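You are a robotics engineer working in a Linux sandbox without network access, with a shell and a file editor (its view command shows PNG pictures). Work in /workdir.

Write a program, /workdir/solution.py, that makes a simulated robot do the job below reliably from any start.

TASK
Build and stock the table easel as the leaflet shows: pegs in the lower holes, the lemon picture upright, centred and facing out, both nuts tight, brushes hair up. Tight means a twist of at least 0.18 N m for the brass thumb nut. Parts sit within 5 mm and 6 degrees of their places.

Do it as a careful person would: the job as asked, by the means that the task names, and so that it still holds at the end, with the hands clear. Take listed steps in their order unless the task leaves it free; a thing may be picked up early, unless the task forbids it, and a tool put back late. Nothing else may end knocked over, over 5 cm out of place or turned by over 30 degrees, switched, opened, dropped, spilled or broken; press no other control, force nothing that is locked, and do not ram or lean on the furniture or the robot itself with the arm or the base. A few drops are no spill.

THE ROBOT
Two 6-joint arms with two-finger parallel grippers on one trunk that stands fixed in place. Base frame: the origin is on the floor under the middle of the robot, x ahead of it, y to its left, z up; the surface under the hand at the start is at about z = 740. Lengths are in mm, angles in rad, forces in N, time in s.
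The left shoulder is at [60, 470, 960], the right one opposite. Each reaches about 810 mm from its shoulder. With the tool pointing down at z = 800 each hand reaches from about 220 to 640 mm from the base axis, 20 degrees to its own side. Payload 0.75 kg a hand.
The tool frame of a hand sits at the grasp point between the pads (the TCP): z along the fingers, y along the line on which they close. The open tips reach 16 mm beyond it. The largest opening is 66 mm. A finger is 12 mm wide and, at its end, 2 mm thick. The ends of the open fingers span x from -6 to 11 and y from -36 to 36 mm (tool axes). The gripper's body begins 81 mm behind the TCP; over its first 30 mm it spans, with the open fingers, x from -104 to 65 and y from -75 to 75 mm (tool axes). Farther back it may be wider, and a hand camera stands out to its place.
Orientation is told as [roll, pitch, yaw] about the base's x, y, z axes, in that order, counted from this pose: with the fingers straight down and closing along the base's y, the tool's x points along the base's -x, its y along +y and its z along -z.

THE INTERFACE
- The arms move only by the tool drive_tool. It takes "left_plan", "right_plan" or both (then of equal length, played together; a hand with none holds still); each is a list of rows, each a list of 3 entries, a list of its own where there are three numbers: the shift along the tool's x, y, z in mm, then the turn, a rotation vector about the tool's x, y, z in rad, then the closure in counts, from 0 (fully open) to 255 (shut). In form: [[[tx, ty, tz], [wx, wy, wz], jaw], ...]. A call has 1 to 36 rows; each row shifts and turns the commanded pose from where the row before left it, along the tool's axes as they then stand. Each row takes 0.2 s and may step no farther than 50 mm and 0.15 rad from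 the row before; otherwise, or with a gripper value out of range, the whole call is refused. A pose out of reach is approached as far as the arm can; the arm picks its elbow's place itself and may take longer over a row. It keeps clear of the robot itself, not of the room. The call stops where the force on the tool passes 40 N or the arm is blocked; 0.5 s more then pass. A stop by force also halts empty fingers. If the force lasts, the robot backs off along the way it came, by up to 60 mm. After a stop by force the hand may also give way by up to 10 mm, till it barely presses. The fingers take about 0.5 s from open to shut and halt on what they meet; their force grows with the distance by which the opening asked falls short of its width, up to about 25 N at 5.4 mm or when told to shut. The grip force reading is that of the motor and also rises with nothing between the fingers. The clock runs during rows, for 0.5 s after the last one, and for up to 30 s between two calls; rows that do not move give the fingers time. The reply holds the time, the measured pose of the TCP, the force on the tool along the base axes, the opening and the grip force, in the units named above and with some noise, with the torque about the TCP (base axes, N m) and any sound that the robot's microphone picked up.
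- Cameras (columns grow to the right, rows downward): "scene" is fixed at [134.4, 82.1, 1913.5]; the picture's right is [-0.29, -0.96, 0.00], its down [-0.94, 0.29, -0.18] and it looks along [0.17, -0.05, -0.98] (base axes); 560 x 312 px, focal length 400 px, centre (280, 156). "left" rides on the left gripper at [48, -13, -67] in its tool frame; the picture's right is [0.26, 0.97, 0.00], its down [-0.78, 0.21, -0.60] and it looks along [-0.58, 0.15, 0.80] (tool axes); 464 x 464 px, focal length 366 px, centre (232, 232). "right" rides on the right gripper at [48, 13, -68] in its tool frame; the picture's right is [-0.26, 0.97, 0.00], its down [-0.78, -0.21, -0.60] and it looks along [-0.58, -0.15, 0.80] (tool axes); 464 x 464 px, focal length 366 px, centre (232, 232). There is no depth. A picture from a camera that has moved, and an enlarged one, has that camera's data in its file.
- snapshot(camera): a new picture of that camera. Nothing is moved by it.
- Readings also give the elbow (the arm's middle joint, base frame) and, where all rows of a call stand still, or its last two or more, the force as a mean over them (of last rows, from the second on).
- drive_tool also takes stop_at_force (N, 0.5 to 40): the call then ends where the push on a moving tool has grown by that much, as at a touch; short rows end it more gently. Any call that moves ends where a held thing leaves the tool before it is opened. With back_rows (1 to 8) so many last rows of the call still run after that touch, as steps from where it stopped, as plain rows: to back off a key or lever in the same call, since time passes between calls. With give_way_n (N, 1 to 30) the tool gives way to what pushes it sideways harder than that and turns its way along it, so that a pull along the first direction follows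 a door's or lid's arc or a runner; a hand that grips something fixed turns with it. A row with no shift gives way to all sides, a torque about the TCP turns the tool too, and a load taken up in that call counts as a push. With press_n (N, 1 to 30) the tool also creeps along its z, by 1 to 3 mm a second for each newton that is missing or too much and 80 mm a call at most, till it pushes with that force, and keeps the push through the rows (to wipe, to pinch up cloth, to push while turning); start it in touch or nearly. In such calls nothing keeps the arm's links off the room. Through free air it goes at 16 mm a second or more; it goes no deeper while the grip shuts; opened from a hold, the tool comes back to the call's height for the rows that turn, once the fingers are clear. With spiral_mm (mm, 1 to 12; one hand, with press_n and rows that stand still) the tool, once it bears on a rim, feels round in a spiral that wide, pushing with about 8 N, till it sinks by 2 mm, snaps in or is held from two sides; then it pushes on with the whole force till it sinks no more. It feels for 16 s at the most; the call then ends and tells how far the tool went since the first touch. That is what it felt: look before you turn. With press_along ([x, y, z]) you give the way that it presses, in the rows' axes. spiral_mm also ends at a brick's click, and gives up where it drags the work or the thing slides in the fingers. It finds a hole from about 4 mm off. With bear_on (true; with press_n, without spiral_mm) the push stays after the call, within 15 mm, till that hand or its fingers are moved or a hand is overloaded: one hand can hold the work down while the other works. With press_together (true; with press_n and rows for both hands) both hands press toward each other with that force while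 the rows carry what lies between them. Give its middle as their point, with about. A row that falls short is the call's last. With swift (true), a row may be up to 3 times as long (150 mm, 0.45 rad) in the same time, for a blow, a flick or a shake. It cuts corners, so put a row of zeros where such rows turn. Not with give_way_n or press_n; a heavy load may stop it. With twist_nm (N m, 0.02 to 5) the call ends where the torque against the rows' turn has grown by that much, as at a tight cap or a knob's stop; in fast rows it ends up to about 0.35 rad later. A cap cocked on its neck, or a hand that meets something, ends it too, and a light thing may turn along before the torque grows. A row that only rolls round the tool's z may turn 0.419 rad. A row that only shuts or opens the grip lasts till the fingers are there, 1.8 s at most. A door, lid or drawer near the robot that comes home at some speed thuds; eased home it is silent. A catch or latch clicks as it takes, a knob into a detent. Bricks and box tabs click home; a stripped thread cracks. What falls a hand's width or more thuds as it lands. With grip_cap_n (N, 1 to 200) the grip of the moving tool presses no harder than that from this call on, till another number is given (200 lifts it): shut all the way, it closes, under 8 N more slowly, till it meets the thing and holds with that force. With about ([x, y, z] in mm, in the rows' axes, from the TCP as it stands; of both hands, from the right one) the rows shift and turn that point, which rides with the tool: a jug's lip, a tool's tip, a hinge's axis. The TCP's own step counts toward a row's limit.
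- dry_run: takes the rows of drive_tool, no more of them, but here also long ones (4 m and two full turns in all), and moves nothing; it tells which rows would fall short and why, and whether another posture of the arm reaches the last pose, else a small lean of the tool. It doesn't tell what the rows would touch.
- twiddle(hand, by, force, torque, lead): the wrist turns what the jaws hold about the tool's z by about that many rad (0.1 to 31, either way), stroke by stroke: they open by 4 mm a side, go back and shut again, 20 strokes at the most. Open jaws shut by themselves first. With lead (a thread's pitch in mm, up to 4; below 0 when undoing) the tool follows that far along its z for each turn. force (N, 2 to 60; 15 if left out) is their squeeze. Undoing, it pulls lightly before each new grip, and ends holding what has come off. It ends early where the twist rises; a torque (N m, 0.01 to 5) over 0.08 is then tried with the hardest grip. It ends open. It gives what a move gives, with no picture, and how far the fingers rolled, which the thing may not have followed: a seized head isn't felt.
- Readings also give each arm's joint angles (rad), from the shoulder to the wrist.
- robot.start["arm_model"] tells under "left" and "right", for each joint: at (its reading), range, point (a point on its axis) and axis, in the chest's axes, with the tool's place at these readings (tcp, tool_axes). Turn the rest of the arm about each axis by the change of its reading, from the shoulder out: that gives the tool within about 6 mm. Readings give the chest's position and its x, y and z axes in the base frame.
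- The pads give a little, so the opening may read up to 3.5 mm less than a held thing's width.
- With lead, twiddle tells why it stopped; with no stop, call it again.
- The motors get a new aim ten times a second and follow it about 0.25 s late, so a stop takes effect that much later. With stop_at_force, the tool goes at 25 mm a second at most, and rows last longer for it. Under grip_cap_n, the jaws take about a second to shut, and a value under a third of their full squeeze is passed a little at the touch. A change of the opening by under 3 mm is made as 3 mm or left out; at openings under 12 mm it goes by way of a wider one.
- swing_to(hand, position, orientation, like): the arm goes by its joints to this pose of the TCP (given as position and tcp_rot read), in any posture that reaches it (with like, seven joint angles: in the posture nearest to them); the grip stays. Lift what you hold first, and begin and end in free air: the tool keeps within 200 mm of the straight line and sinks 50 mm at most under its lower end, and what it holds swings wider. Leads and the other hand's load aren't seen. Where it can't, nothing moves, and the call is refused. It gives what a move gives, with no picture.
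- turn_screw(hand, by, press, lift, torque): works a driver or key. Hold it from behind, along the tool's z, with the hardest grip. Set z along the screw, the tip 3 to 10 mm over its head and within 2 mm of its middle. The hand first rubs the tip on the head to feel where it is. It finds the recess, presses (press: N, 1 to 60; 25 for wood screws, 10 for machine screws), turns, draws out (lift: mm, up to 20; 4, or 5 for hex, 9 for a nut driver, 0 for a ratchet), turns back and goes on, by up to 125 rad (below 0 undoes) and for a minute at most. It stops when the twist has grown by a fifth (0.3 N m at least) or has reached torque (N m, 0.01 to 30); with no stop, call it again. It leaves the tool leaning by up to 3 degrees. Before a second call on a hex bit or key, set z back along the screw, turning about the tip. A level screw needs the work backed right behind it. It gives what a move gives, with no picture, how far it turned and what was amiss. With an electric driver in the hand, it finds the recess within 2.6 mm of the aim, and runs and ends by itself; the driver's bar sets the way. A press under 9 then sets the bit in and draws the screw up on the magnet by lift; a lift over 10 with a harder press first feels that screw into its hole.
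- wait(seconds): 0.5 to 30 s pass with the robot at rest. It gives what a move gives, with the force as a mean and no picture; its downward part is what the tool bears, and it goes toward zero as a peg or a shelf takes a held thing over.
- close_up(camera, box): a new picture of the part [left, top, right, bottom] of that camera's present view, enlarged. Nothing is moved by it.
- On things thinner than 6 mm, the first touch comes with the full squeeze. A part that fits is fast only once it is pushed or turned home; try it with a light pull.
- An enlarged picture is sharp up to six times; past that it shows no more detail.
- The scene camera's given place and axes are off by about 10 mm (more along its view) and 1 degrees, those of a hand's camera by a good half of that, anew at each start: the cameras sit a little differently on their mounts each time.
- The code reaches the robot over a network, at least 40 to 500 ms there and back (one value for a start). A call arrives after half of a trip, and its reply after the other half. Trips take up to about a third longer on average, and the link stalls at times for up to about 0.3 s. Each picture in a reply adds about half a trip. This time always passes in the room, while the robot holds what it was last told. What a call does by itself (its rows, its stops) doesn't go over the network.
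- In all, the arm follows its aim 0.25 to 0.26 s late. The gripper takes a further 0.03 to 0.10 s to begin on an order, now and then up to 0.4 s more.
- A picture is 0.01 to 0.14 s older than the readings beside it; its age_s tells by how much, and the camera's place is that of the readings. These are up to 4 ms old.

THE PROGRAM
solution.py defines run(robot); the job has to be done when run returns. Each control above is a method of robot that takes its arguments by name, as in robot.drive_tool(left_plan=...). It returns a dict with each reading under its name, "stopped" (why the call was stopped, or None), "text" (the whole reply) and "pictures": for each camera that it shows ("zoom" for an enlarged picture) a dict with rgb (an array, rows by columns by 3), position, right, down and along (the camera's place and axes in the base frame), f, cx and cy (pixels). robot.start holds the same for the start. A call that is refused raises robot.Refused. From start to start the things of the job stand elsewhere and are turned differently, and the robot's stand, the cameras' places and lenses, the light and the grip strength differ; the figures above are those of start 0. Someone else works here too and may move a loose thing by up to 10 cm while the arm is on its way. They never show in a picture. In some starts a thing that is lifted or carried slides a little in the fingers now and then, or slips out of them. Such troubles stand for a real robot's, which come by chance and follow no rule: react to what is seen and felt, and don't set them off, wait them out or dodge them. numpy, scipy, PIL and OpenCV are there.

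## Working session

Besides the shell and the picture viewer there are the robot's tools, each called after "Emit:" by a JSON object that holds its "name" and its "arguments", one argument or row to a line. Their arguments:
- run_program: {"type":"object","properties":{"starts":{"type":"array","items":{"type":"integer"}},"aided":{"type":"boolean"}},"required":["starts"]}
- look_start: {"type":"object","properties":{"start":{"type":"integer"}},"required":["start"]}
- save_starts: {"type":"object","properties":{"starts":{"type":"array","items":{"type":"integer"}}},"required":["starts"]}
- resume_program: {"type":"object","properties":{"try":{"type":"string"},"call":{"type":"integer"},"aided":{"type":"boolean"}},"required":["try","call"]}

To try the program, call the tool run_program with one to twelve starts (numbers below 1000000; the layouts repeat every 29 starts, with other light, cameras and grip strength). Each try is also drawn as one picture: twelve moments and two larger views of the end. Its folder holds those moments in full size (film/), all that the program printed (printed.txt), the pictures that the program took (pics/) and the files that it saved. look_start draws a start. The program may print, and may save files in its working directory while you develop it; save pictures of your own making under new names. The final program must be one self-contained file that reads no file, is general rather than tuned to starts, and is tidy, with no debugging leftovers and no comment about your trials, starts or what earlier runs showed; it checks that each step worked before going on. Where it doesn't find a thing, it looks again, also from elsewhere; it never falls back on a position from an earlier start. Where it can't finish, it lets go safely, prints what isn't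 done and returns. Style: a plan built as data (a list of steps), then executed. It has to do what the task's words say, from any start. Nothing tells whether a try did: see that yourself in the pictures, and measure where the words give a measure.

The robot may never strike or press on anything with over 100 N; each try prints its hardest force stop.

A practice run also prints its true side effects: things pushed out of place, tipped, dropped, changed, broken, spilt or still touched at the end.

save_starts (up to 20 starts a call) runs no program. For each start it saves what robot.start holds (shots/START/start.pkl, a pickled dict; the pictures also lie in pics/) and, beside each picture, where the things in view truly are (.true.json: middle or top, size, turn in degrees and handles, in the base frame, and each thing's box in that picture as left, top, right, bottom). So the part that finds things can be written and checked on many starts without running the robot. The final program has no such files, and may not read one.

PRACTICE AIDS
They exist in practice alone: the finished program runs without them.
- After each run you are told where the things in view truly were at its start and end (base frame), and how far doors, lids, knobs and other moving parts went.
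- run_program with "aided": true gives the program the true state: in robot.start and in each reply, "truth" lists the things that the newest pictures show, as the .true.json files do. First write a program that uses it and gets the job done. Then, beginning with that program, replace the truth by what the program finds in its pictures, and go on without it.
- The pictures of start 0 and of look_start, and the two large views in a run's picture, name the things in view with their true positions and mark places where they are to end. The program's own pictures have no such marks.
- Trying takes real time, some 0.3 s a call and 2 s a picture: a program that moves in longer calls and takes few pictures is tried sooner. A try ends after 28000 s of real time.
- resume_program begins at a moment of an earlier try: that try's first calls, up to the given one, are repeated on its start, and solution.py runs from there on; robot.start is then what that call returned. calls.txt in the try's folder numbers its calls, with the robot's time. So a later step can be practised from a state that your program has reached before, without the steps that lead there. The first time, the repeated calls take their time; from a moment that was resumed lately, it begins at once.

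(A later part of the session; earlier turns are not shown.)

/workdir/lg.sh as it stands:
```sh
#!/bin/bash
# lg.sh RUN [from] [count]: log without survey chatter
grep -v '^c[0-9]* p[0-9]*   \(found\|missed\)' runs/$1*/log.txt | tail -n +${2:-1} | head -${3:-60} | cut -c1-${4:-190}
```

Emit:
{"name": "resume_program", "arguments": {
  "try": "017_start4",
  "call": 144
}}

```text
start 4: the program ran to its end; ended at 842 s after 123 calls; force stops 0; side effects: ez upright is still touched; picture: runs/019_start4/film.png
truly, at the start (base frame, mm): easel upright middle [433.0, 320.0, 747.0], turned -92.0 degrees; easel upright middle [436.0, 370.0, 747.0], turned -91.0 degrees; canvas ledge middle [417.0, 532.0, 750.0], turned 167.0 degrees; small lemon canvas middle [578.0, -238.0, 811.0], turned -85.0 degrees; canvas clamp middle [364.0, -142.0, 750.0], turned 73.0 degrees; easel head rail middle [514.0, 421.0, 747.0], turned -6.0 degrees; teal water cup middle [364.0, -309.0, 768.0], turned 74.0 degrees; little yellow pot middle [387.0, 42.0, 760.0], turned 170.0 degrees; little green pot middle [268.0, -161.0, 760.0], turned -36.0 degrees; short red brush middle [488.0, -291.0, 819.0], turned -86.0 degrees; short blue brush middle [485.0, -251.0, 819.0], turned -86.0 degrees; brass thumb nut middle [291.0, 61.0, 748.0], turned 170.0 degrees; brass thumb nut middle [469.0, -400.0, 748.0], turned 95.0 degrees; peg holder middle [484.0, -231.0, 752.0], turned -86.0 degrees; canvas holder middle [578.0, -238.0, 752.0], turned -85.0 degrees; easel base middle [514.0, 100.0, 767.0], turned -90.0 degrees
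truly, at the end (base frame, mm): easel upright middle [287.0, 148.0, 964.0], turned -118.0 degrees; easel upright middle [436.0, 370.0, 747.0], turned -91.0 degrees; canvas ledge middle [417.0, 532.0, 750.0], turned 167.0 degrees; small lemon canvas middle [578.0, -238.0, 811.0], turned -85.0 degrees; canvas clamp middle [364.0, -142.0, 750.0], turned 73.0 degrees; easel head rail middle [514.0, 421.0, 747.0], turned -6.0 degrees; teal water cup middle [364.0, -309.0, 768.0], turned 74.0 degrees; little yellow pot middle [387.0, 42.0, 760.0], turned 170.0 degrees; little green pot middle [268.0, -161.0, 760.0], turned -36.0 degrees; short red brush middle [488.0, -291.0, 819.0], turned -86.0 degrees; short blue brush middle [485.0, -251.0, 819.0], turned -86.0 degrees; brass thumb nut middle [291.0, 61.0, 748.0], turned 170.0 degrees; brass thumb nut middle [469.0, -400.0, 748.0], turned 95.0 degrees; easel base middle [514.0, 100.0, 767.0], turned -90.0 degrees; peg holder middle [484.0, -231.0, 752.0], turned -86.0 degrees; canvas holder middle [578.0, -238.0, 752.0], turned -85.0 degrees
```

```bash
cd /workdir; ls; wc -l src/*.py; ./lg.sh 019 | tail -40
```

```text
__pycache__
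build.py
caldata.pkl
caldata2.pkl
calfit.py
calfit2.py
calfit3.py
calposes.pkl
ck
dev.py
errfit.py
fake.py
fingfit.py
fric.py
g2.py
geo18.pkl
geo_fit.pkl
geofit.py
getcal.py
gfit.py
harness.py
kin.py
lg.sh
lib.py
mont.py
offs.pkl
old_dev.py
old_z_dev.py
ov.py
parts.py
pics
replay.py
runs
shots
solution.py
src
start0
t_cal.py
t_canvas.py
t_find.py
t_goal.py
t_peg.py
t_plan.py
truth.py
v
vis.py
  162 src/a_geometry.py
  190 src/b_shapes.py
  207 src/c_vision.py
  132 src/d_belief.py
  175 src/e_arm.py
  190 src/f_world.py
  309 src/g_find.py
  213 src/h_grasp.py
  264 src/i_skills.py
 1842 total
c144 p0 q (1.02 0.73 1.60 -2.04 1.15 2.46) (-8.00 18.10 -8.00 -8.00 8.00 16.11)
c152 p0 A mean (2.14 -1.86 4.86 -1.86 -1.71 1.14) sd (0.99 2.42 2.42 2.03 1.16 2.10) xyz (0.29 0.60 1.01) creep (-2.00 2.00 -4.00 -2.00 0.00 0.00)
c160 p0 B mean (2.43 -2.43 4.57 -2.00 1.14 1.57) sd (1.40 1.76 2.61 3.25 2.36 2.61) xyz (0.62 0.61 0.70) creep (0.00 2.00 -4.00 0.00 2.00 0.00)
c168 p0 C mean (4.14 0.86 12.14 -2.43 11.86 14.14) sd (1.46 2.47 3.91 1.68 5.36 7.12) xyz (0.81 1.33 1.60) creep (0.00 2.00 -2.00 0.00 2.00 0.00)
c176 p0 D mean (7.57 0.71 18.14 1.57 16.43 22.29) sd (2.19 2.37 3.23 2.38 2.72 1.75) xyz (0.91 0.79 1.11) creep (0.00 0.00 2.00 0.00 0.00 0.00)
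c184 p0 E mean (6.71 6.14 14.29 -1.86 16.71 23.43) sd (1.16 0.99 1.39 3.18 3.37 2.50) xyz (0.35 0.38 0.34) creep (-2.00 1.00 -2.00 0.00 0.00 0.00)
c186 p0 q (0.63 0.34 1.52 0.76 0.96 -0.58) (-8.00 8.00 16.20 11.25 -17.21 -19.81)
c194 p0 A mean (3.71 -6.14 37.14 20.71 -27.29 -32.29) sd (1.67 2.10 3.36 1.67 2.71 4.53) xyz (0.73 0.65 0.46) creep (-2.00 2.00 2.00 0.00 0.00 0.00)
c202 p0 B mean (3.43 -3.00 34.57 18.57 -26.71 -28.71) sd (0.90 1.60 2.72 2.38 1.91 3.99) xyz (0.44 0.44 0.53) creep (-2.00 2.00 2.00 0.00 2.00 0.00)
c210 p0 C mean (1.14 2.14 21.14 9.57 -19.29 -25.43) sd (1.46 3.76 6.56 2.92 3.61 2.50) xyz (1.45 0.34 0.86) creep (-1.00 0.00 3.00 0.00 -2.00 0.00)
c218 p0 D mean (2.00 3.57 7.00 -0.57 -7.86 -12.29) sd (3.25 2.97 4.75 0.49 2.53 1.28) xyz (1.01 1.59 1.98) creep (-2.00 0.00 0.00 0.00 0.00 0.00)
c226 p0 E mean (3.43 7.86 7.57 1.57 -14.29 -14.71) sd (1.40 2.10 1.76 1.84 2.66 4.20) xyz (0.46 0.37 0.65) creep (0.00 0.00 2.00 0.00 0.00 0.00)
c227 p0 q (0.92 0.11 1.71 0.06 1.25 0.43) (-8.00 8.00 19.27 8.00 -25.44 -8.00)
c235 p0 A mean (5.71 9.29 9.29 -7.00 -18.57 3.29) sd (1.16 3.15 2.25 2.56 2.38 1.58) xyz (0.37 0.77 0.64) creep (-1.00 2.00 4.00 2.00 -1.00 -2.00)
c243 p0 B mean (5.00 11.57 9.29 -5.00 -19.71 1.86) sd (1.85 1.76 3.61 2.56 3.81 2.42) xyz (0.50 0.59 0.61) creep (-2.00 1.00 3.00 0.00 0.00 0.00)
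c251 p0 C mean (13.86 1.29 13.57 -6.14 -19.14 6.57) sd (4.16 4.83 4.40 2.64 3.68 4.50) xyz (1.60 0.37 0.79) creep (0.00 0.00 4.00 1.00 -6.00 -2.00)
c259 p0 D mean (19.29 -9.71 18.14 -4.71 -19.14 8.00) sd (2.96 2.71 3.98 2.49 1.81 2.56) xyz (1.36 0.94 0.43) creep (-2.00 2.00 -2.00 0.00 0.00 0.00)
c267 p0 E mean (16.71 -4.71 15.71 0.14 -25.71 2.71) sd (0.45 1.98 4.10 1.25 1.98 2.81) xyz (0.82 0.82 0.92) creep (0.00 3.00 2.00 0.00 0.00 -1.00)
```

```bash
cd /workdir; cat src/a_geometry.py src/b_shapes.py
```

```text
"""Builds and stocks the table easel with two arms.

Every thing has a solid model. One Kalman filter holds the poses of the things and of the cameras together
with the errors of the joints, and is fed by fitting the models' edges to pictures. Grasps and paths are
chosen against these models, and the steps of PLAN are then carried out and checked one after the other.
Lengths are in mm, angles in rad; poses are 4 x 4 matrices.
"""
import itertools
from dataclasses import dataclass

import cv2
import numpy as np
from scipy.ndimage import gaussian_filter1d
from scipy.sparse.csgraph import dijkstra
from scipy.spatial import ConvexHull
from scipy.spatial.transform import Rotation

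# ---------------------------------------------------------------- poses

X, Y, Z = np.eye(3)
DOWN = np.diag([-1.0, 1.0, -1.0])
TABLE_Z = 740.0


class Trouble(Exception):
    """A step did not go as it should."""


def norm(v):
    return np.linalg.norm(v, axis=-1)


def unit(v):
    return np.asarray(v, float) / norm(v)[..., None]


def pose(rot=np.eye(3), place=(0, 0, 0)):
    T = np.eye(4)
    T[:3, :3], T[:3, 3] = rot, place
    return T


def shift(*place):
    return pose(place=np.ravel(place))


def turn(axis, angle):
    return pose(Rotation.from_rotvec(np.asarray(axis, float) * angle).as_matrix())


def turn_about(point, axis, angle):
    return shift(point) @ turn(axis, angle) @ shift(-np.asarray(point))


def inv(T):
    return pose(T[:3, :3].T, -T[:3, :3].T @ T[:3, 3])


def move(T, points):
    return np.asarray(points, float) @ T[:3, :3].T + T[:3, 3]


def nudge(T, step):
    """T after a shift and a turn along its own axes."""
    return T @ pose(Rotation.from_rotvec(step[3:]).as_matrix(), step[:3])


def gap(A, B):
    """The step that nudges A onto B."""
    D = inv(A) @ B
    return np.r_[D[:3, 3], Rotation.from_matrix(D[:3, :3]).as_rotvec()]


def between(A, B, spacing=8.0):
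    """Poses on the straight way from A to B, both included."""
    step = gap(A, B)
    count = int(max(norm(step[:3]), 150 * norm(step[3:])) / spacing) + 2
    return np.array([nudge(A, step * s) for s in np.linspace(0, 1, count)])


def adjoint(T):
    R = T[:3, :3]
    return np.block([[R, np.cross(T[:3, 3], R.T).T], [np.zeros((3, 3)), R]])


def angle_between(a, b):
    return np.arctan2(norm(np.cross(a, b)), np.sum(a * b, -1))


def swing(a, b):
    """The least turn that takes direction a to direction b."""
    axis = np.cross(a, b)
    if norm(axis) < 1e-9:
        axis = np.cross(a, X if abs(unit(a)[0]) < 0.9 else Y)
    return turn(unit(axis), angle_between(a, b))


def heading(v):
    return np.arctan2(v[1], v[0])


# ---------------------------------------------------------------- kinematics

SIDES = {'left': 1.0, 'right': -1.0}
UPPER_ARM, FOREARM, HAND = np.array([59.55, 0.0, 300.0]), 300.0, 199.8
JOINT_LOW = np.array([-1.5, -1.3, 0.42, -2.95, 0.22, -2.95])
JOINT_HIGH = np.array([1.9, 1.15, 2.85, 2.95, 1.85, 2.95])


def shoulder(side):
    return np.array([60.0, 470.0 * side, 960.0])


def hinge(axis, angle):
    """Stacked turns about the y (1) or z (2) axis."""
    i, j = (axis + 1) % 3, (axis + 2) % 3
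    T = np.broadcast_to(np.eye(4), np.shape(angle) + (4, 4)).copy()
    T[..., i, i] = T[..., j, j] = np.cos(angle)
    T[..., j, i] = np.sin(angle)
    T[..., i, j] = -T[..., j, i]
    return T


def chain(side, q):
    """The frames of the six joints and of the tool, for one posture or a stack of them."""
    frames = [shift(shoulder(side)) @ hinge(2, -side * q[..., 0])]
    frames.append(frames[-1] @ hinge(1, q[..., 1]))
    frames.append(frames[-1] @ shift(UPPER_ARM) @ hinge(1, q[..., 2]))
    frames.append(frames[-1] @ shift(0, 0, FOREARM) @ hinge(2, -side * q[..., 3]))
    frames.append(frames[-1] @ hinge(1, q[..., 4]))
    frames.append(frames[-1] @ hinge(2, -side * q[..., 5]))
    return frames + [frames[-1] @ shift(0, 0, HAND)]


def forward(side, q):
    return chain(side, q)[-1]


def screws(side, q):
    """The tool's twist in the base frame for each joint's turn."""
    frames = chain(side, q)[:6]
    axes = np.array([F[:3, 1] if j in (1, 2, 4) else -side * F[:3, 2] for j, F in enumerate(frames)])
    return np.c_[np.cross([F[:3, 3] for F in frames], axes), axes].T


def inverse(side, T):
    """Joint angles for a tool pose or a stack of them; NaN where it is out of reach."""
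    wrist = T[..., :3, 3] - HAND * T[..., :3, 2] - shoulder(side)
    waist = np.arctan2(wrist[..., 1], wrist[..., 0])
    length, crook = norm(UPPER_ARM), np.arctan2(UPPER_ARM[0], UPPER_ARM[2])
    cosine = (norm(wrist) ** 2 - length ** 2 - FOREARM ** 2) / (2 * length * FOREARM)
    bend = np.arccos(np.where(np.abs(cosine) < 1, cosine, np.nan))
    lift = np.arctan2(norm(wrist[..., :2]), wrist[..., 2])
    lift = lift - np.arctan2(FOREARM * np.sin(bend), length + FOREARM * cosine)
    M = hinge(1, -lift - bend) @ hinge(2, -waist) @ T
    return np.stack([-side * waist, lift - crook, bend + crook, -side * np.arctan2(M[..., 1, 2], M[..., 0, 2]),
                     np.arccos(np.clip(M[..., 2, 2], -1, 1)), -side * np.arctan2(M[..., 2, 1], -M[..., 2, 0])], -1)


def slack(q):
    """How far a posture is from the nearest bound of the joints; below 0 when beyond it."""
    return np.nan_to_num(np.minimum(q - JOINT_LOW, JOINT_HIGH - q).min(-1), nan=-1.0)


# ---------------------------------------------------------------- solid models

# Brightness and two hues of each colour (see tone), counted from the table's, and how much they vary.
COLOURS = {
    'table': ((0, 0, 0), (0.18, 0.05, 0.05)),
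    'wood': ((0.13, 0.36, 0.29), (0.2, 0.1, 0.1)),
    'dark': ((-0.23, 0.44, 0.19), (0.13, 0.1, 0.09)),
    'white': ((0.25, 0.16, -0.08), (0.17, 0.06, 0.1)),
    'brass': ((0, 0.33, 0.7), (0.22, 0.14, 0.3)),
    'yellow': ((0.12, 0.38, 1.0), (0.2, 0.14, 0.26)),
    'green': ((-0.12, -0.22, 0.27), (0.2, 0.12, 0.1)),
    'teal': ((-0.25, -0.39, -0.46), (0.25, 0.16, 0.15)),
    'red': ((-0.13, 0.95, 0.4), (0.2, 0.25, 0.16)),
    'blue': ((-0.08, -0.05, -0.65), (0.2, 0.15, 0.22)),
    'print': ((0.15, 0.2, 0.15), (0.3, 0.15, 0.45)),
    'hair': ((-0.25, 0.65, 0.65), (0.18, 0.2, 0.25)),
    'black': ((-0.4, 0.16, -0.11), (0.2, 0.06, 0.08))}
PAINTS = {colour: k for k, colour in enumerate(COLOURS)}
TONES, TONE_SPREADS = np.array(list(COLOURS.values()), np.float32).transpose(1, 0, 2)


def box(xs, ys, zs):
    return np.array(list(itertools.product(xs, ys, zs)), float)


def lathe(profile, at=(0, 0), count=24):
    """Points of a turned shape from (height, radius) pairs."""
    angle = np.arange(count) * 2 * np.pi / count
    ring = np.c_[np.cos(angle), np.sin(angle)]
    return np.vstack([np.c_[at + radius * 1.005 * ring, np.full(count, z)] for z, radius in profile])


class Solid:
    """The convex hull of some points, less its holes."""

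    def __init__(self, points, colour='black', holes=()):
        self.points, self.colour = np.array(points, float), colour
        self.holes = [Solid(hole) for hole in holes]
        hull = ConvexHull(self.points)
        planes, self.triangles = hull.equations, hull.simplices
        first = np.unique(np.round(planes, 4) + 0.0, axis=0, return_index=True)[1]
        self.normals, self.offsets = planes[first, :3], planes[first, 3]
        edges = np.array([(*np.delete(corners, k), i, j) for i, corners in enumerate(hull.simplices)
                          for k, j in enumerate(hull.neighbors[i])
                          if i < j and planes[i, :3] @ planes[j, :3] < 0.99999])
        self.edges, self.faces = self.points[edges[:, :2]], planes[edges[:, 2:], :3]
        self.sharp = np.sum(self.faces[:, 0] * self.faces[:, 1], 1) < 0.6
        self.low, self.high = self.points.min(0), self.points.max(0)
        self.middle = (self.low + self.high) / 2
        self.radius = norm(self.points - self.middle).max()

    def span(self, origin, rays):
        """Where rays enter and leave the hull, and the face that they enter by."""
        slope = rays @ self.normals.T
        slope[np.abs(slope) < 1e-9] = 1e-9
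        reach = -(self.normals @ origin + self.offsets) / slope
        entry = np.where(slope < 0, reach, -1e9)
        return entry.max(1), np.where(slope > 0, reach, 1e9).min(1), entry.argmax(1)

    def distance(self, points):
        """A lower bound of the points' distances from the hull; below 0 inside."""
        beyond = np.maximum(self.low - points, points - self.high)
        outside = np.where(beyond.max(1) > 0, norm(np.maximum(beyond, 0)), -1e9)
        return np.maximum((points @ self.normals.T + self.offsets).max(1), outside)

    def skin(self, spacing):
        """Points spread over the hull."""
        patches = []
        for corners in self.points[self.triangles]:
            count = int(2 * norm(corners - np.roll(corners, 1, 0)).max() / spacing) + 1
            a, b = np.triu_indices(count + 1)
            patches.append(np.c_[a, b - a, count - b] @ corners / count)
        points = np.vstack([self.points] + patches)
        return points[np.unique(np.floor(points / spacing + 0.37), axis=0, return_index=True)[1]]


class Shape:
    """Solids that move together. Its symmetry about z is 1, 2 or, for a turned shape, 0."""

    def __init__(self, solids, symmetry=1):
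        self.solids, self.symmetry, self.colour = solids, symmetry, solids[0].colour
        self.points = np.vstack([solid.points for solid in solids])
        self.low, self.high = self.points.min(0), self.points.max(0)
        self.middle = (self.low + self.high) / 2
        self.radius = norm(self.points - self.middle).max()

    def skin(self, spacing):
        return np.vstack([solid.skin(spacing) for solid in self.solids])


# The easel's frame leans back. Its origin is midway between the floors of the sockets, its z along the posts.
PLATE_Z, TRAY_Z, SOCKET_DEPTH = 18.0, 38.0, 34.0
EASEL = shift(10.2, 50, 51.4) @ turn(Y, np.radians(8.3)) @ shift(0, 0, -SOCKET_DEPTH)
POSTS = {'upright 1': -70.0, 'upright 2': 70.0}
WELLS = {'yellow': (-52, -100), 'green': (-52, -150), 'teal': (1, -125), 'red': (55, -100), 'blue': (55, -150)}
POST_LENGTH, STUD_TOP, PEG_HOLE, HOLDER_FLOOR = 235.3, 261.0, 55.1, 6.0


def base_shape():
    radii = {'yellow': 15.85, 'green': 15.85, 'teal': 23.6, 'red': 5.35, 'blue': 5.35}
    rings = {'yellow': 21.2, 'green': 21.2, 'red': 11, 'blue': 11}
    sockets = [move(EASEL, box((-7.4, 7.4), (y - 11.4, y + 11.4), (0, SOCKET_DEPTH))) for y in POSTS.values()]
    wells = [lathe([(PLATE_Z + 1, radii[name]), (TRAY_Z, radii[name])], at) for name, at in WELLS.items()]
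    return Shape([Solid(box((-75, 75), (-175, 175), (3.8, PLATE_Z - 0.3)), 'wood'),
                  Solid(move(EASEL, box((-18.8, 18.8), (-100, 100), (-10, SOCKET_DEPTH))), 'wood', sockets),
                  Solid(box((-74, 74), (-174, -76.1), (PLATE_Z - 0.5, TRAY_Z)), 'wood', wells)]
                 + [Solid(lathe([(TRAY_Z, r), (TRAY_Z + 0.1, r)], WELLS[name]), name) for name, r in rings.items()])


def upright_shape():
    wood = np.vstack([box((-7, 7), (-11, 11), (1.4, POST_LENGTH - 1.4)), box((-5.4, 5.4), (-9.4, 9.4), (0, POST_LENGTH))])
    bores = [lathe([(-7, 4.3), (7, 4.3)], (z, 0))[:, ::-1] for z in (PEG_HOLE, PEG_HOLE + 40)]
    stud = lathe([(POST_LENGTH, 2.9), (STUD_TOP, 2.9)], count=16)
    return Shape([Solid(wood, 'wood', bores), Solid(stud, 'brass')], 2)


def slots(zs):
    return [box((-8, 8), (y - 12, y + 12), zs) for y in (-70, 70)]


def turned(*pieces):
    return Shape([Solid(lathe(profile), colour, [lathe(bore) for bore in bores])
                  for colour, profile, *bores in pieces], 0)


def pot_shape(colour):
    return turned((colour, [(0, 15.2), (30, 15.3)]), (colour, [(30, 16.1), (40, 16.1)]))


def brush_shape(colour):
    """Its bright ferrule mirrors the table."""
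    return turned((colour, [(0, 3), (25, 4), (60, 5.2), (88, 5.9), (95.5, 5.8)]), ('table', [(95.5, 5.8), (132, 4.3)]),
                  ('hair', [(132, 4.2), (137, 4.7), (144, 3.2), (150.5, 0.5)]))


SHAPES = {
    'base': base_shape(),
    'leaflet': Shape([Solid(np.vstack([box((-73, -71), (-210, 210), (0,)), box((71, 73), (-210, 210), (266,))]), 'white')]),
    'canvas': Shape([Solid(box((-8, 8), (-90, 90), (0, 130)), 'white')]),
    'holder': Shape([Solid(box((-29.5, 29.5), (-59.5, 59.5), (0, HOLDER_FLOOR)), 'white')]
                    + [Solid(box(xs, (-60, 60), (0, 24)), 'white') for xs in ((-30, -8.7), (8.7, 30))], 2),
    'rack': Shape([Solid(box((-30, 30), (-85, 85), (0, 24)), 'white',
                         [lathe([(4, 4.5), (24, 4.5)], (0, y)) for y in (-60, -20, 20, 60)])], 2),
    'ledge': Shape([Solid(box((-36, 16), (-105, 105), (0, 13.8)), 'wood', slots((0, 13.8))),
                    Solid(box((-36, -29), (-105, 105), (13.8, 20.5)), 'wood')]),
    'upright': upright_shape(),
    'rail': Shape([Solid(box((-12, 12), (-92, 92), (0, 13.8)), 'wood',
                         [lathe([(0, 4), (13.8, 4)], (0, y)) for y in (-70, 70)])], 2),
    'clamp': Shape([Solid(box((-32.8, 16), (-95, 95), (8, 19.6)), 'dark', slots((8, 19.6)))]
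                   + [Solid(box(xs, (-45, 45), (0, 8)), 'dark') for xs in ((-32.8, -26.5), (10, 16))]),
    'cup': turned(('teal', [(0, 21), (56, 25.1)], [(3, 19.2), (56, 23.1)])),
    'yellow pot': pot_shape('yellow'),
    'green pot': pot_shape('green'),
    'red brush': brush_shape('red'),
    'blue brush': brush_shape('blue'),
    'nut': turned(('brass', [(5, 13), (15.6, 13)], [(5, 3.3), (15.6, 3.3)]),
                  ('brass', [(0, 9), (5, 9)], [(0, 3.3), (5, 3.3)])),
    'peg': turned(('dark', [(16.8, 7), (45.3, 7), (46, 6.5)]), ('dark', [(0, 3.2), (1, 3.9), (16.8, 3.9)])),
}
CANVAS_IN_HOLDER = Shape(SHAPES['canvas'].solids
                         + [Solid(solid.points - HOLDER_FLOOR * Z, 'white') for solid in SHAPES['holder'].solids], 2)

PAD = np.array([3.7, 0.0, 8.0])
WIDEST = 66.0
FINGER_TIP = np.array([(x, y, 16) for x in (-1.5, 9) for y in (0, 1.5)]
                      + [(x, y, -10) for x in (-12, 16.5) for y in (2.5, 13)], float)
FINGER_ROOT = np.vstack([FINGER_TIP[4:], box((-24, 27), (5.5, 26), (-42,)), box((-31, 33), (7, 28), (-56,)),
                         box((-22, 25), (8, 28), (-78,))])
MOUNT = np.array([(x, y, z) for y in (-23, 23)
                  for x, z in ((-108, -97), (-118, -120), (-75, -143), (-40, -139), (-40, -113), (-62, -111))], float)


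def hand_pieces(side):
    """The hulls of a gripper without its fingers, in the tool frame."""
    return [box((-23, 24), (-77, 77), (-105, -76)), box((20, 62), (-30 * side, 0), (-98, -74)),
            box((-42, 14), (-23, 23), (-140, -88)), MOUNT, box((-32, 32), (-32, 32), (-225, -140))]


def swollen(points, by):
    return (points[:, None] + by * np.vstack([np.eye(3), -np.eye(3)])).reshape(-1, 3)


FINGERS = {sign: Shape([Solid(swollen(piece, 1.2) * (1, sign, 1)) for piece in (FINGER_TIP, FINGER_ROOT)])
           for sign in (1, -1)}
HANDS = {side: Shape([Solid(piece) for piece in hand_pieces(side)]) for side in SIDES.values()}
UPPER_LINK = Shape([Solid(box((-35, 35), (-50, 50), (-50, 335))), Solid(box((0, 95), (-50, 50), (265, 335))),
                    Solid(box((-70, 70), (-70, 70), (-70, 50)))])
LOWER_LINK = Shape([Solid(box((-32, 32), (-42, 42), (-30, FOREARM)))])
```

```bash
cd /workdir; cat src/c_vision.py src/d_belief.py
```

```text
# ---------------------------------------------------------------- fitting models to pictures

def tone(rgb):
    """Brightness and two hues, all as logarithms, so that a camera's gains only shift them."""
    level = np.log(np.asarray(rgb, np.float32) + 12)
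    red, green, blue = np.moveaxis(level, -1, 0)
    return np.stack([level.mean(-1) * 0.6, red - green, (red + green) / 2 - blue], -1)


class Picture:
    """An image with its lens and the camera that took it."""

    def __init__(self, camera, rgb, focal, centre):
        self.camera, self.rgb, self.focal, self.centre = camera, rgb, focal, np.array(centre) - 0.5
        self.size = np.array(rgb.shape[1::-1])
        self.blurred = {}

    def pixels(self, points):
        return points[..., :2] / np.maximum(points[..., 2:], 1e-3) * self.focal + self.centre

    def rays(self, pixels):
        return unit(np.c_[(pixels - self.centre) / self.focal, np.ones(len(pixels))])

    def holds(self, pixels, margin=0):
        return ((pixels > margin) & (pixels < self.size - 1 - margin)).all(-1)

    def sample(self, pixels, blur=1):
        if blur not in self.blurred:
            self.blurred[blur] = cv2.GaussianBlur(self.rgb.astype(np.float32), (0, 0), 0.8 * blur)
        pixels = pixels.astype(np.float32)
        return cv2.remap(self.blurred[blur], pixels[..., 0], pixels[..., 1], cv2.INTER_LINEAR,
                         borderMode=cv2.BORDER_REPLICATE)


IN_HOLE = -0.5


def cast(origin, rays, placed):
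    """Depth, paint, shade and index of the placed shape that each ray meets first."""
    depth, shades = np.full(len(rays), 1e6), np.full(len(rays), np.nan)
    paint, who = np.zeros(len(rays), int), np.full(len(rays), -1)
    for k, (shape, T) in enumerate(placed):
        middle = move(T, shape.middle) - origin
        near = np.flatnonzero(middle @ middle - (rays @ middle) ** 2 < shape.radius ** 2)
        if not len(near):
            continue
        start, along = (origin - T[:3, 3]) @ T[:3, :3], rays[near] @ T[:3, :3]
        for solid in shape.solids:
            middle = solid.middle - start
            close = middle @ middle - (along @ middle) ** 2 < solid.radius ** 2
            if not close.any():
                continue
            entry, leave, face = solid.span(start, along[close])
            shade = 0.2 * (solid.normals[face] @ T[2, :3] - 1)
            for hole in solid.holes:
                first, last, _ = hole.span(start, along[close])
                through = (first <= entry + 0.01) & (last > entry)
                entry, shade = np.where(through, last, entry), np.where(through, IN_HOLE, shade)
            met = (entry < leave - 0.01) & (entry > 0) & (entry < depth[near[close]])
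            i = near[close][met]
            depth[i], paint[i], shades[i], who[i] = entry[met], PAINTS[solid.colour], shade[met], k
    return depth, paint, shades, who


@dataclass
class Outline:
    """Points on a shape's visible edges: where they should show, and how they move with its pose."""
    pixels: np.ndarray
    across: np.ndarray
    contrast: np.ndarray
    slopes: np.ndarray
    scale: float

    @property
    def grain(self):
        """How many pixels an edge may be off."""
        return np.hypot(0.4, 0.12 * self.scale)

    @property
    def weight(self):
        """What each point counts for, since neighbours err together."""
        return min(30 / len(self.pixels), 0.5) / self.grain ** 2


def outline(picture, C, shape, T, others, count=240):
    """The outline of a shape at T among others, seen from C; None where too little of it shows."""
    local = inv(C) @ T
    eye, edges = inv(local)[:3, 3], []
    for solid in shape.solids:
        facing = np.sum((eye - solid.edges[:, :1]) * solid.faces, 2) > 0
        edges.append(solid.edges[(facing[:, 0] != facing[:, 1]) | (facing.all(1) & solid.sharp)])
        edges += [hole.edges[hole.sharp] for hole in solid.holes]
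    edges = np.vstack(edges)
    lengths = norm(edges[:, 1] - edges[:, 0])
    run = (np.arange(8 * count) + 0.5) / (8 * count) * lengths.sum()
    ends = np.cumsum(lengths)
    k = np.searchsorted(ends, run)
    along = (edges[k, 1] - edges[k, 0]) / lengths[k, None]
    points = edges[k, 1] - along * (ends[k] - run)[:, None]
    seen = move(local, points)
    pixels = picture.pixels(seen)
    tangent = picture.pixels(move(local, points + 0.1 * along)) - pixels
    i = np.flatnonzero((seen[:, 2] > 15) & picture.holds(pixels, 4) & (norm(tangent) * seen[:, 2] > 0.025 * picture.focal))
    i = i[np.sort(np.unique(np.floor(pixels[i] / 2) @ (1, 4096), return_index=True)[1])]
    if len(i) < 10:
        return None
    i = i[np.unique(np.linspace(0, len(i) - 1, 2 * count).astype(int))]
    points, seen, pixels, across = points[i], seen[i], pixels[i], unit(tangent[i])[:, ::-1] * (1, -1)
    rays = picture.rays(np.vstack([pixels - 1.2 * across, pixels + 1.2 * across])) @ C[:3, :3].T
    depth, paint, shade, who = (a.reshape(2, -1) for a in cast(C[:3, 3], rays, [(shape, T)] + others))
    beyond, leeway = depth - norm(seen), 1.5 + 6 * norm(seen) / picture.focal
    contrast = np.diff(TONES[paint] + shade[..., None] * X, axis=0)[0]
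    contrast[(paint == PAINTS['brass']).any(0) & (norm(contrast) > 0.07)] = np.nan
    keep = ((beyond.min(0) > -leeway) & (np.abs(beyond).min(0) < leeway) & (who == 0).any(0)
            & ~(norm(contrast) < 0.07) & (paint != PAINTS['black']).all(0))
    if keep.sum() < 10:
        return None
    pull = np.c_[across, -np.sum(across * seen[:, :2], 1) / seen[:, 2]] * picture.focal / seen[:, 2:] @ local[:3, :3]
    return Outline(pixels[keep], across[keep], unit(contrast[keep]), np.c_[pull, np.cross(points, pull)][keep],
                   picture.focal / np.median(seen[keep, 2]))


def responses(picture, line, reach, step=1):
    """Across each point of an outline: how well the picture shows its contrast there, and any contrast."""
    offsets = step * np.arange(-reach - 1, reach + 2)[None, :, None] * line.across[:, None]
    sideways = 1.5 * step * line.across[:, None, ::-1] * (1, -1)
    profile = sum(picture.sample(line.pixels[:, None] + offsets + k * sideways, step) for k in (-1, 0, 1)) / 3
    tones = tone(profile)
    change = (tones[:, 2:] - tones[:, :-2]) / 2
    match = np.sum(change * line.contrast[:, None], 2)
    score = np.where(np.isnan(match), 0.7 * norm(change), np.maximum(match, 0) ** 2 / (norm(change) + 1e-6))
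    return score, norm(profile[:, 2:] - profile[:, :-2])


def find_edges(picture, line, reach):
    """How many pixels off each point its edge is found, and how clearly."""
    score, raw = responses(picture, line, reach)
    offsets, rows = np.arange(-reach, reach + 1), np.arange(len(score))
    inner, peaks = score[:, 1:-1], np.zeros_like(score)
    peaks[:, 1:-1] = inner * ((inner >= score[:, :-2]) & (inner > score[:, 2:]))
    k = (np.sqrt(np.minimum(peaks, 0.12)) * np.exp(-0.5 * (offsets / (0.8 * reach)) ** 2)).argmax(1)
    clarity = np.clip((peaks[rows, k] - 0.008) / 0.025, 0, 1)
    k = np.clip(k, 2, len(offsets) - 3)
    k = k + np.stack([raw[rows, k - 1], raw[rows, k], raw[rows, k + 1]]).argmax(0) - 1
    a, b, c = raw[rows, k - 1], raw[rows, k], raw[rows, k + 1]
    return offsets[k] + np.clip((a - c) / (2 * np.minimum(a - 2 * b + c, -1e-6)), -1, 1), clarity


DRAWS = np.random.default_rng(0).standard_normal((2400, 6))


def search(picture, line, spread):
    """The step, within a spread of poses, that lays an outline best on the picture's edges."""
    thin = slice(None, None, len(line.pixels) // 120 + 1)
    line = Outline(line.pixels[thin], line.across[thin], line.contrast[thin], line.slopes[thin], line.scale)
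    J, prior = line.slopes, np.linalg.inv(spread)
    sway = np.sqrt(np.sum(J @ spread * J, 1).max())
    if sway < 1.2:
        return np.zeros(6)
    step = int(sway / 10) + 1
    reach = int(3.5 * sway / step) + 4
    score = np.minimum(responses(picture, line, reach, step)[0] / 0.05, 1)
    steps = DRAWS @ np.linalg.cholesky(spread).T * np.linspace(0, 1.5, len(DRAWS))[:, None] ** 0.3
    for width in np.geomspace(max(sway / step / 2.5, 1), 0.7, 4):
        smooth = gaussian_filter1d(score, width, axis=1) * (1 + width / 1.5) ** 0.7
        at = np.clip(np.rint(steps @ J.T / step).astype(int) + reach, 0, 2 * reach)
        merit = 40 * smooth[np.arange(len(J)), at].mean(1) - 0.5 * np.sum(steps @ prior * steps, 1)
        best = steps[np.argsort(-merit)[:24]]
        narrower = np.linalg.inv(prior + 3 * J.T @ J / len(J) / (width * step) ** 2)
        steps = np.vstack([best, np.repeat(best, 50, 0) + DRAWS[:1200] @ np.linalg.cholesky(narrower).T * 0.7])
    return best[0]


@dataclass
class Fit:
    """A pose found in a picture, the share of its outline's points that were seen there, and what that tells."""
    T: np.ndarray
    quality: float
    count: int
    information: np.ndarray


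def fit(picture, C, shape, T, others, spread, sought=None):
    """Fits a shape, believed to be at T with that covariance, to a picture; None if it doesn't show."""
    line = outline(picture, C, shape, T, others)
    if line is None:
        return None
    prior, step = np.linalg.inv(spread), search(picture, line, spread if sought is None else sought)
    for reach in (5, 4, 3):
        line = outline(picture, C, shape, nudge(T, step), others)
        if line is None:
            return None
        error, clarity = find_edges(picture, line, reach)
        J, more = line.slopes, np.zeros(6)
        for width in np.linspace(reach / 2, max(reach / 4, 1.5 * line.grain), 4):
            weight = line.weight * clarity / (1 + ((error - J @ more) / width) ** 2) ** 2
            information = J.T @ (J * weight[:, None])
            more = np.linalg.solve(information + prior, J.T @ (weight * error) - prior @ step)
        step = step + more
        if reach < 5 and np.abs(J @ more).max() < 0.4:
            break
    good = (clarity > 0.3) & (np.abs(error - J @ more) < 2 * line.grain)
    ways = (line.across @ np.array([np.cos(np.arange(12) * np.pi / 12), np.sin(np.arange(12) * np.pi / 12)])) ** 4
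    worst = ((good @ ways + 3 * good.mean()) / (ways.sum(0) + 3)).min()
    return Fit(nudge(T, step), (good.mean() + worst) / 2, len(good), information)


# ---------------------------------------------------------------- what is believed of the world

class Filter:
    """The joint covariance of all small errors. Its members keep the best guesses themselves."""
    SIZE = 180

    def __init__(self):
        self.P, self.members, self.used = np.zeros((self.SIZE, self.SIZE)), [], 0

    def enrol(self, member, count):
        member.slot = slice(self.used, self.used + count)
        self.used += count
        self.members.append(member)

    def reset(self, slot, covariance):
        self.P[slot], self.P[:, slot] = 0, 0
        self.P[slot, slot] = covariance

    def spread(self, G):
        return G @ self.P @ G.T + np.diag([0.04] * 3 + [0.0004] * 3) ** 2

    def correct(self, G, step):
        change = self.P @ G.T @ np.linalg.solve(self.spread(G), step)
        for member in self.members:
            member.absorb(change[member.slot])

    def narrowed(self, G, information):
        link = self.P @ G.T
        P = self.P - link @ np.linalg.solve(np.eye(6) + information @ self.spread(G), information) @ link.T
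        return (P + P.T) / 2


class Frame:
    """A pose that is known roughly, in the base frame or riding on a parent."""

    def __init__(self, belief, name):
        self.belief, self.name, self.parent, self.local = belief, name, None, None
        belief.enrol(self, 6)

    @property
    def T(self):
        return self.local if self.parent is None else self.parent.T @ self.local

    def absorb(self, change):
        if self.local is not None:
            self.local = nudge(self.local, change)

    def slopes(self):
        """Its twist in the base frame for each error that the filter holds."""
        J = np.zeros((6, Filter.SIZE)) if self.parent is None else self.parent.slopes()
        J[:, self.slot] = adjoint(self.T)
        return J

    def covariance(self, sigmas, pivot):
        """That of shifts and turns along the axes of a pivot, told in its own axes."""
        A = adjoint(inv(self.T) @ pivot)
        return A @ np.diag(np.square(sigmas)) @ A.T

    def put(self, T, sigmas, parent=None, pivot=None):
        self.parent, self.local = parent, T if parent is None else inv(parent.T) @ T
        self.belief.reset(self.slot, self.covariance(sigmas, shift(T[:3, 3]) if pivot is None else pivot))


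def doubt(shifted, turned_by):
    return np.array([shifted] * 3 + [turned_by] * 3)


def flat_doubt(shifted, turned_by):
    return np.array([shifted, shifted, 0.15, 0.001, 0.001, turned_by])


def relative(frame, to):
    """How the filter's errors move a frame, in its own axes, as seen from another."""
    return adjoint(inv(frame.T)) @ (frame.slopes() - to.slopes())


class Thing(Frame):
    """A thing of the job or near it; until it is found it has no pose."""

    def __init__(self, belief, name, kind):
        super().__init__(belief, name)
        self.kind, self.shape, self.handled, self.play, self.quality = kind, SHAPES[kind], False, None, None

    def loosen(self, share=1.0):
        """Allows that it has moved by a share of its play."""
        if self.play is not None:
            self.belief.P[self.slot, self.slot] += share ** 2 * self.play

    @property
    def found(self):
        return self.local is not None and (not isinstance(self.parent, Thing) or self.parent.found)

    @property
    def middle(self):
        return move(self.T, self.shape.middle)


class Joints:
    """An arm's true angles: the readings plus a fixed error, one that drifts with posture, and rounding."""
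    FIXED, DRIFT, ROUNDING = np.array([0.02, 0.01, 0.012, 0.045, 0.03, 0.04]), 0.0018, 0.0005

    def __init__(self, belief, side, reading):
        self.belief, self.side, self.reading, self.errors = belief, side, reading, np.zeros((3, 6))
        belief.enrol(self, 18)
        belief.reset(self.slot, np.diag(np.r_[self.FIXED, [self.DRIFT] * 6, [self.ROUNDING] * 6] ** 2))

    @property
    def q(self):
        return self.reading + self.errors.sum(0)

    @property
    def T(self):
        return forward(self.side, self.q)

    def absorb(self, change):
        self.errors += change.reshape(3, 6)

    def slopes(self):
        J = np.zeros((6, Filter.SIZE))
        J[:, self.slot] = np.tile(screws(self.side, self.q), 3)
        return J

    def moved(self, reading):
        kept = np.exp(-norm(reading - self.reading) / 0.6)
        keep, P = np.repeat([1, kept, 0], 6), self.belief.P
        P[self.slot] *= keep[:, None]
        P[:, self.slot] *= keep
        P[self.slot, self.slot] += np.diag(np.repeat([0, self.DRIFT, self.ROUNDING], 6) ** 2 * (1 - keep ** 2))
        self.errors *= keep.reshape(3, 6)
        self.reading = reading
```

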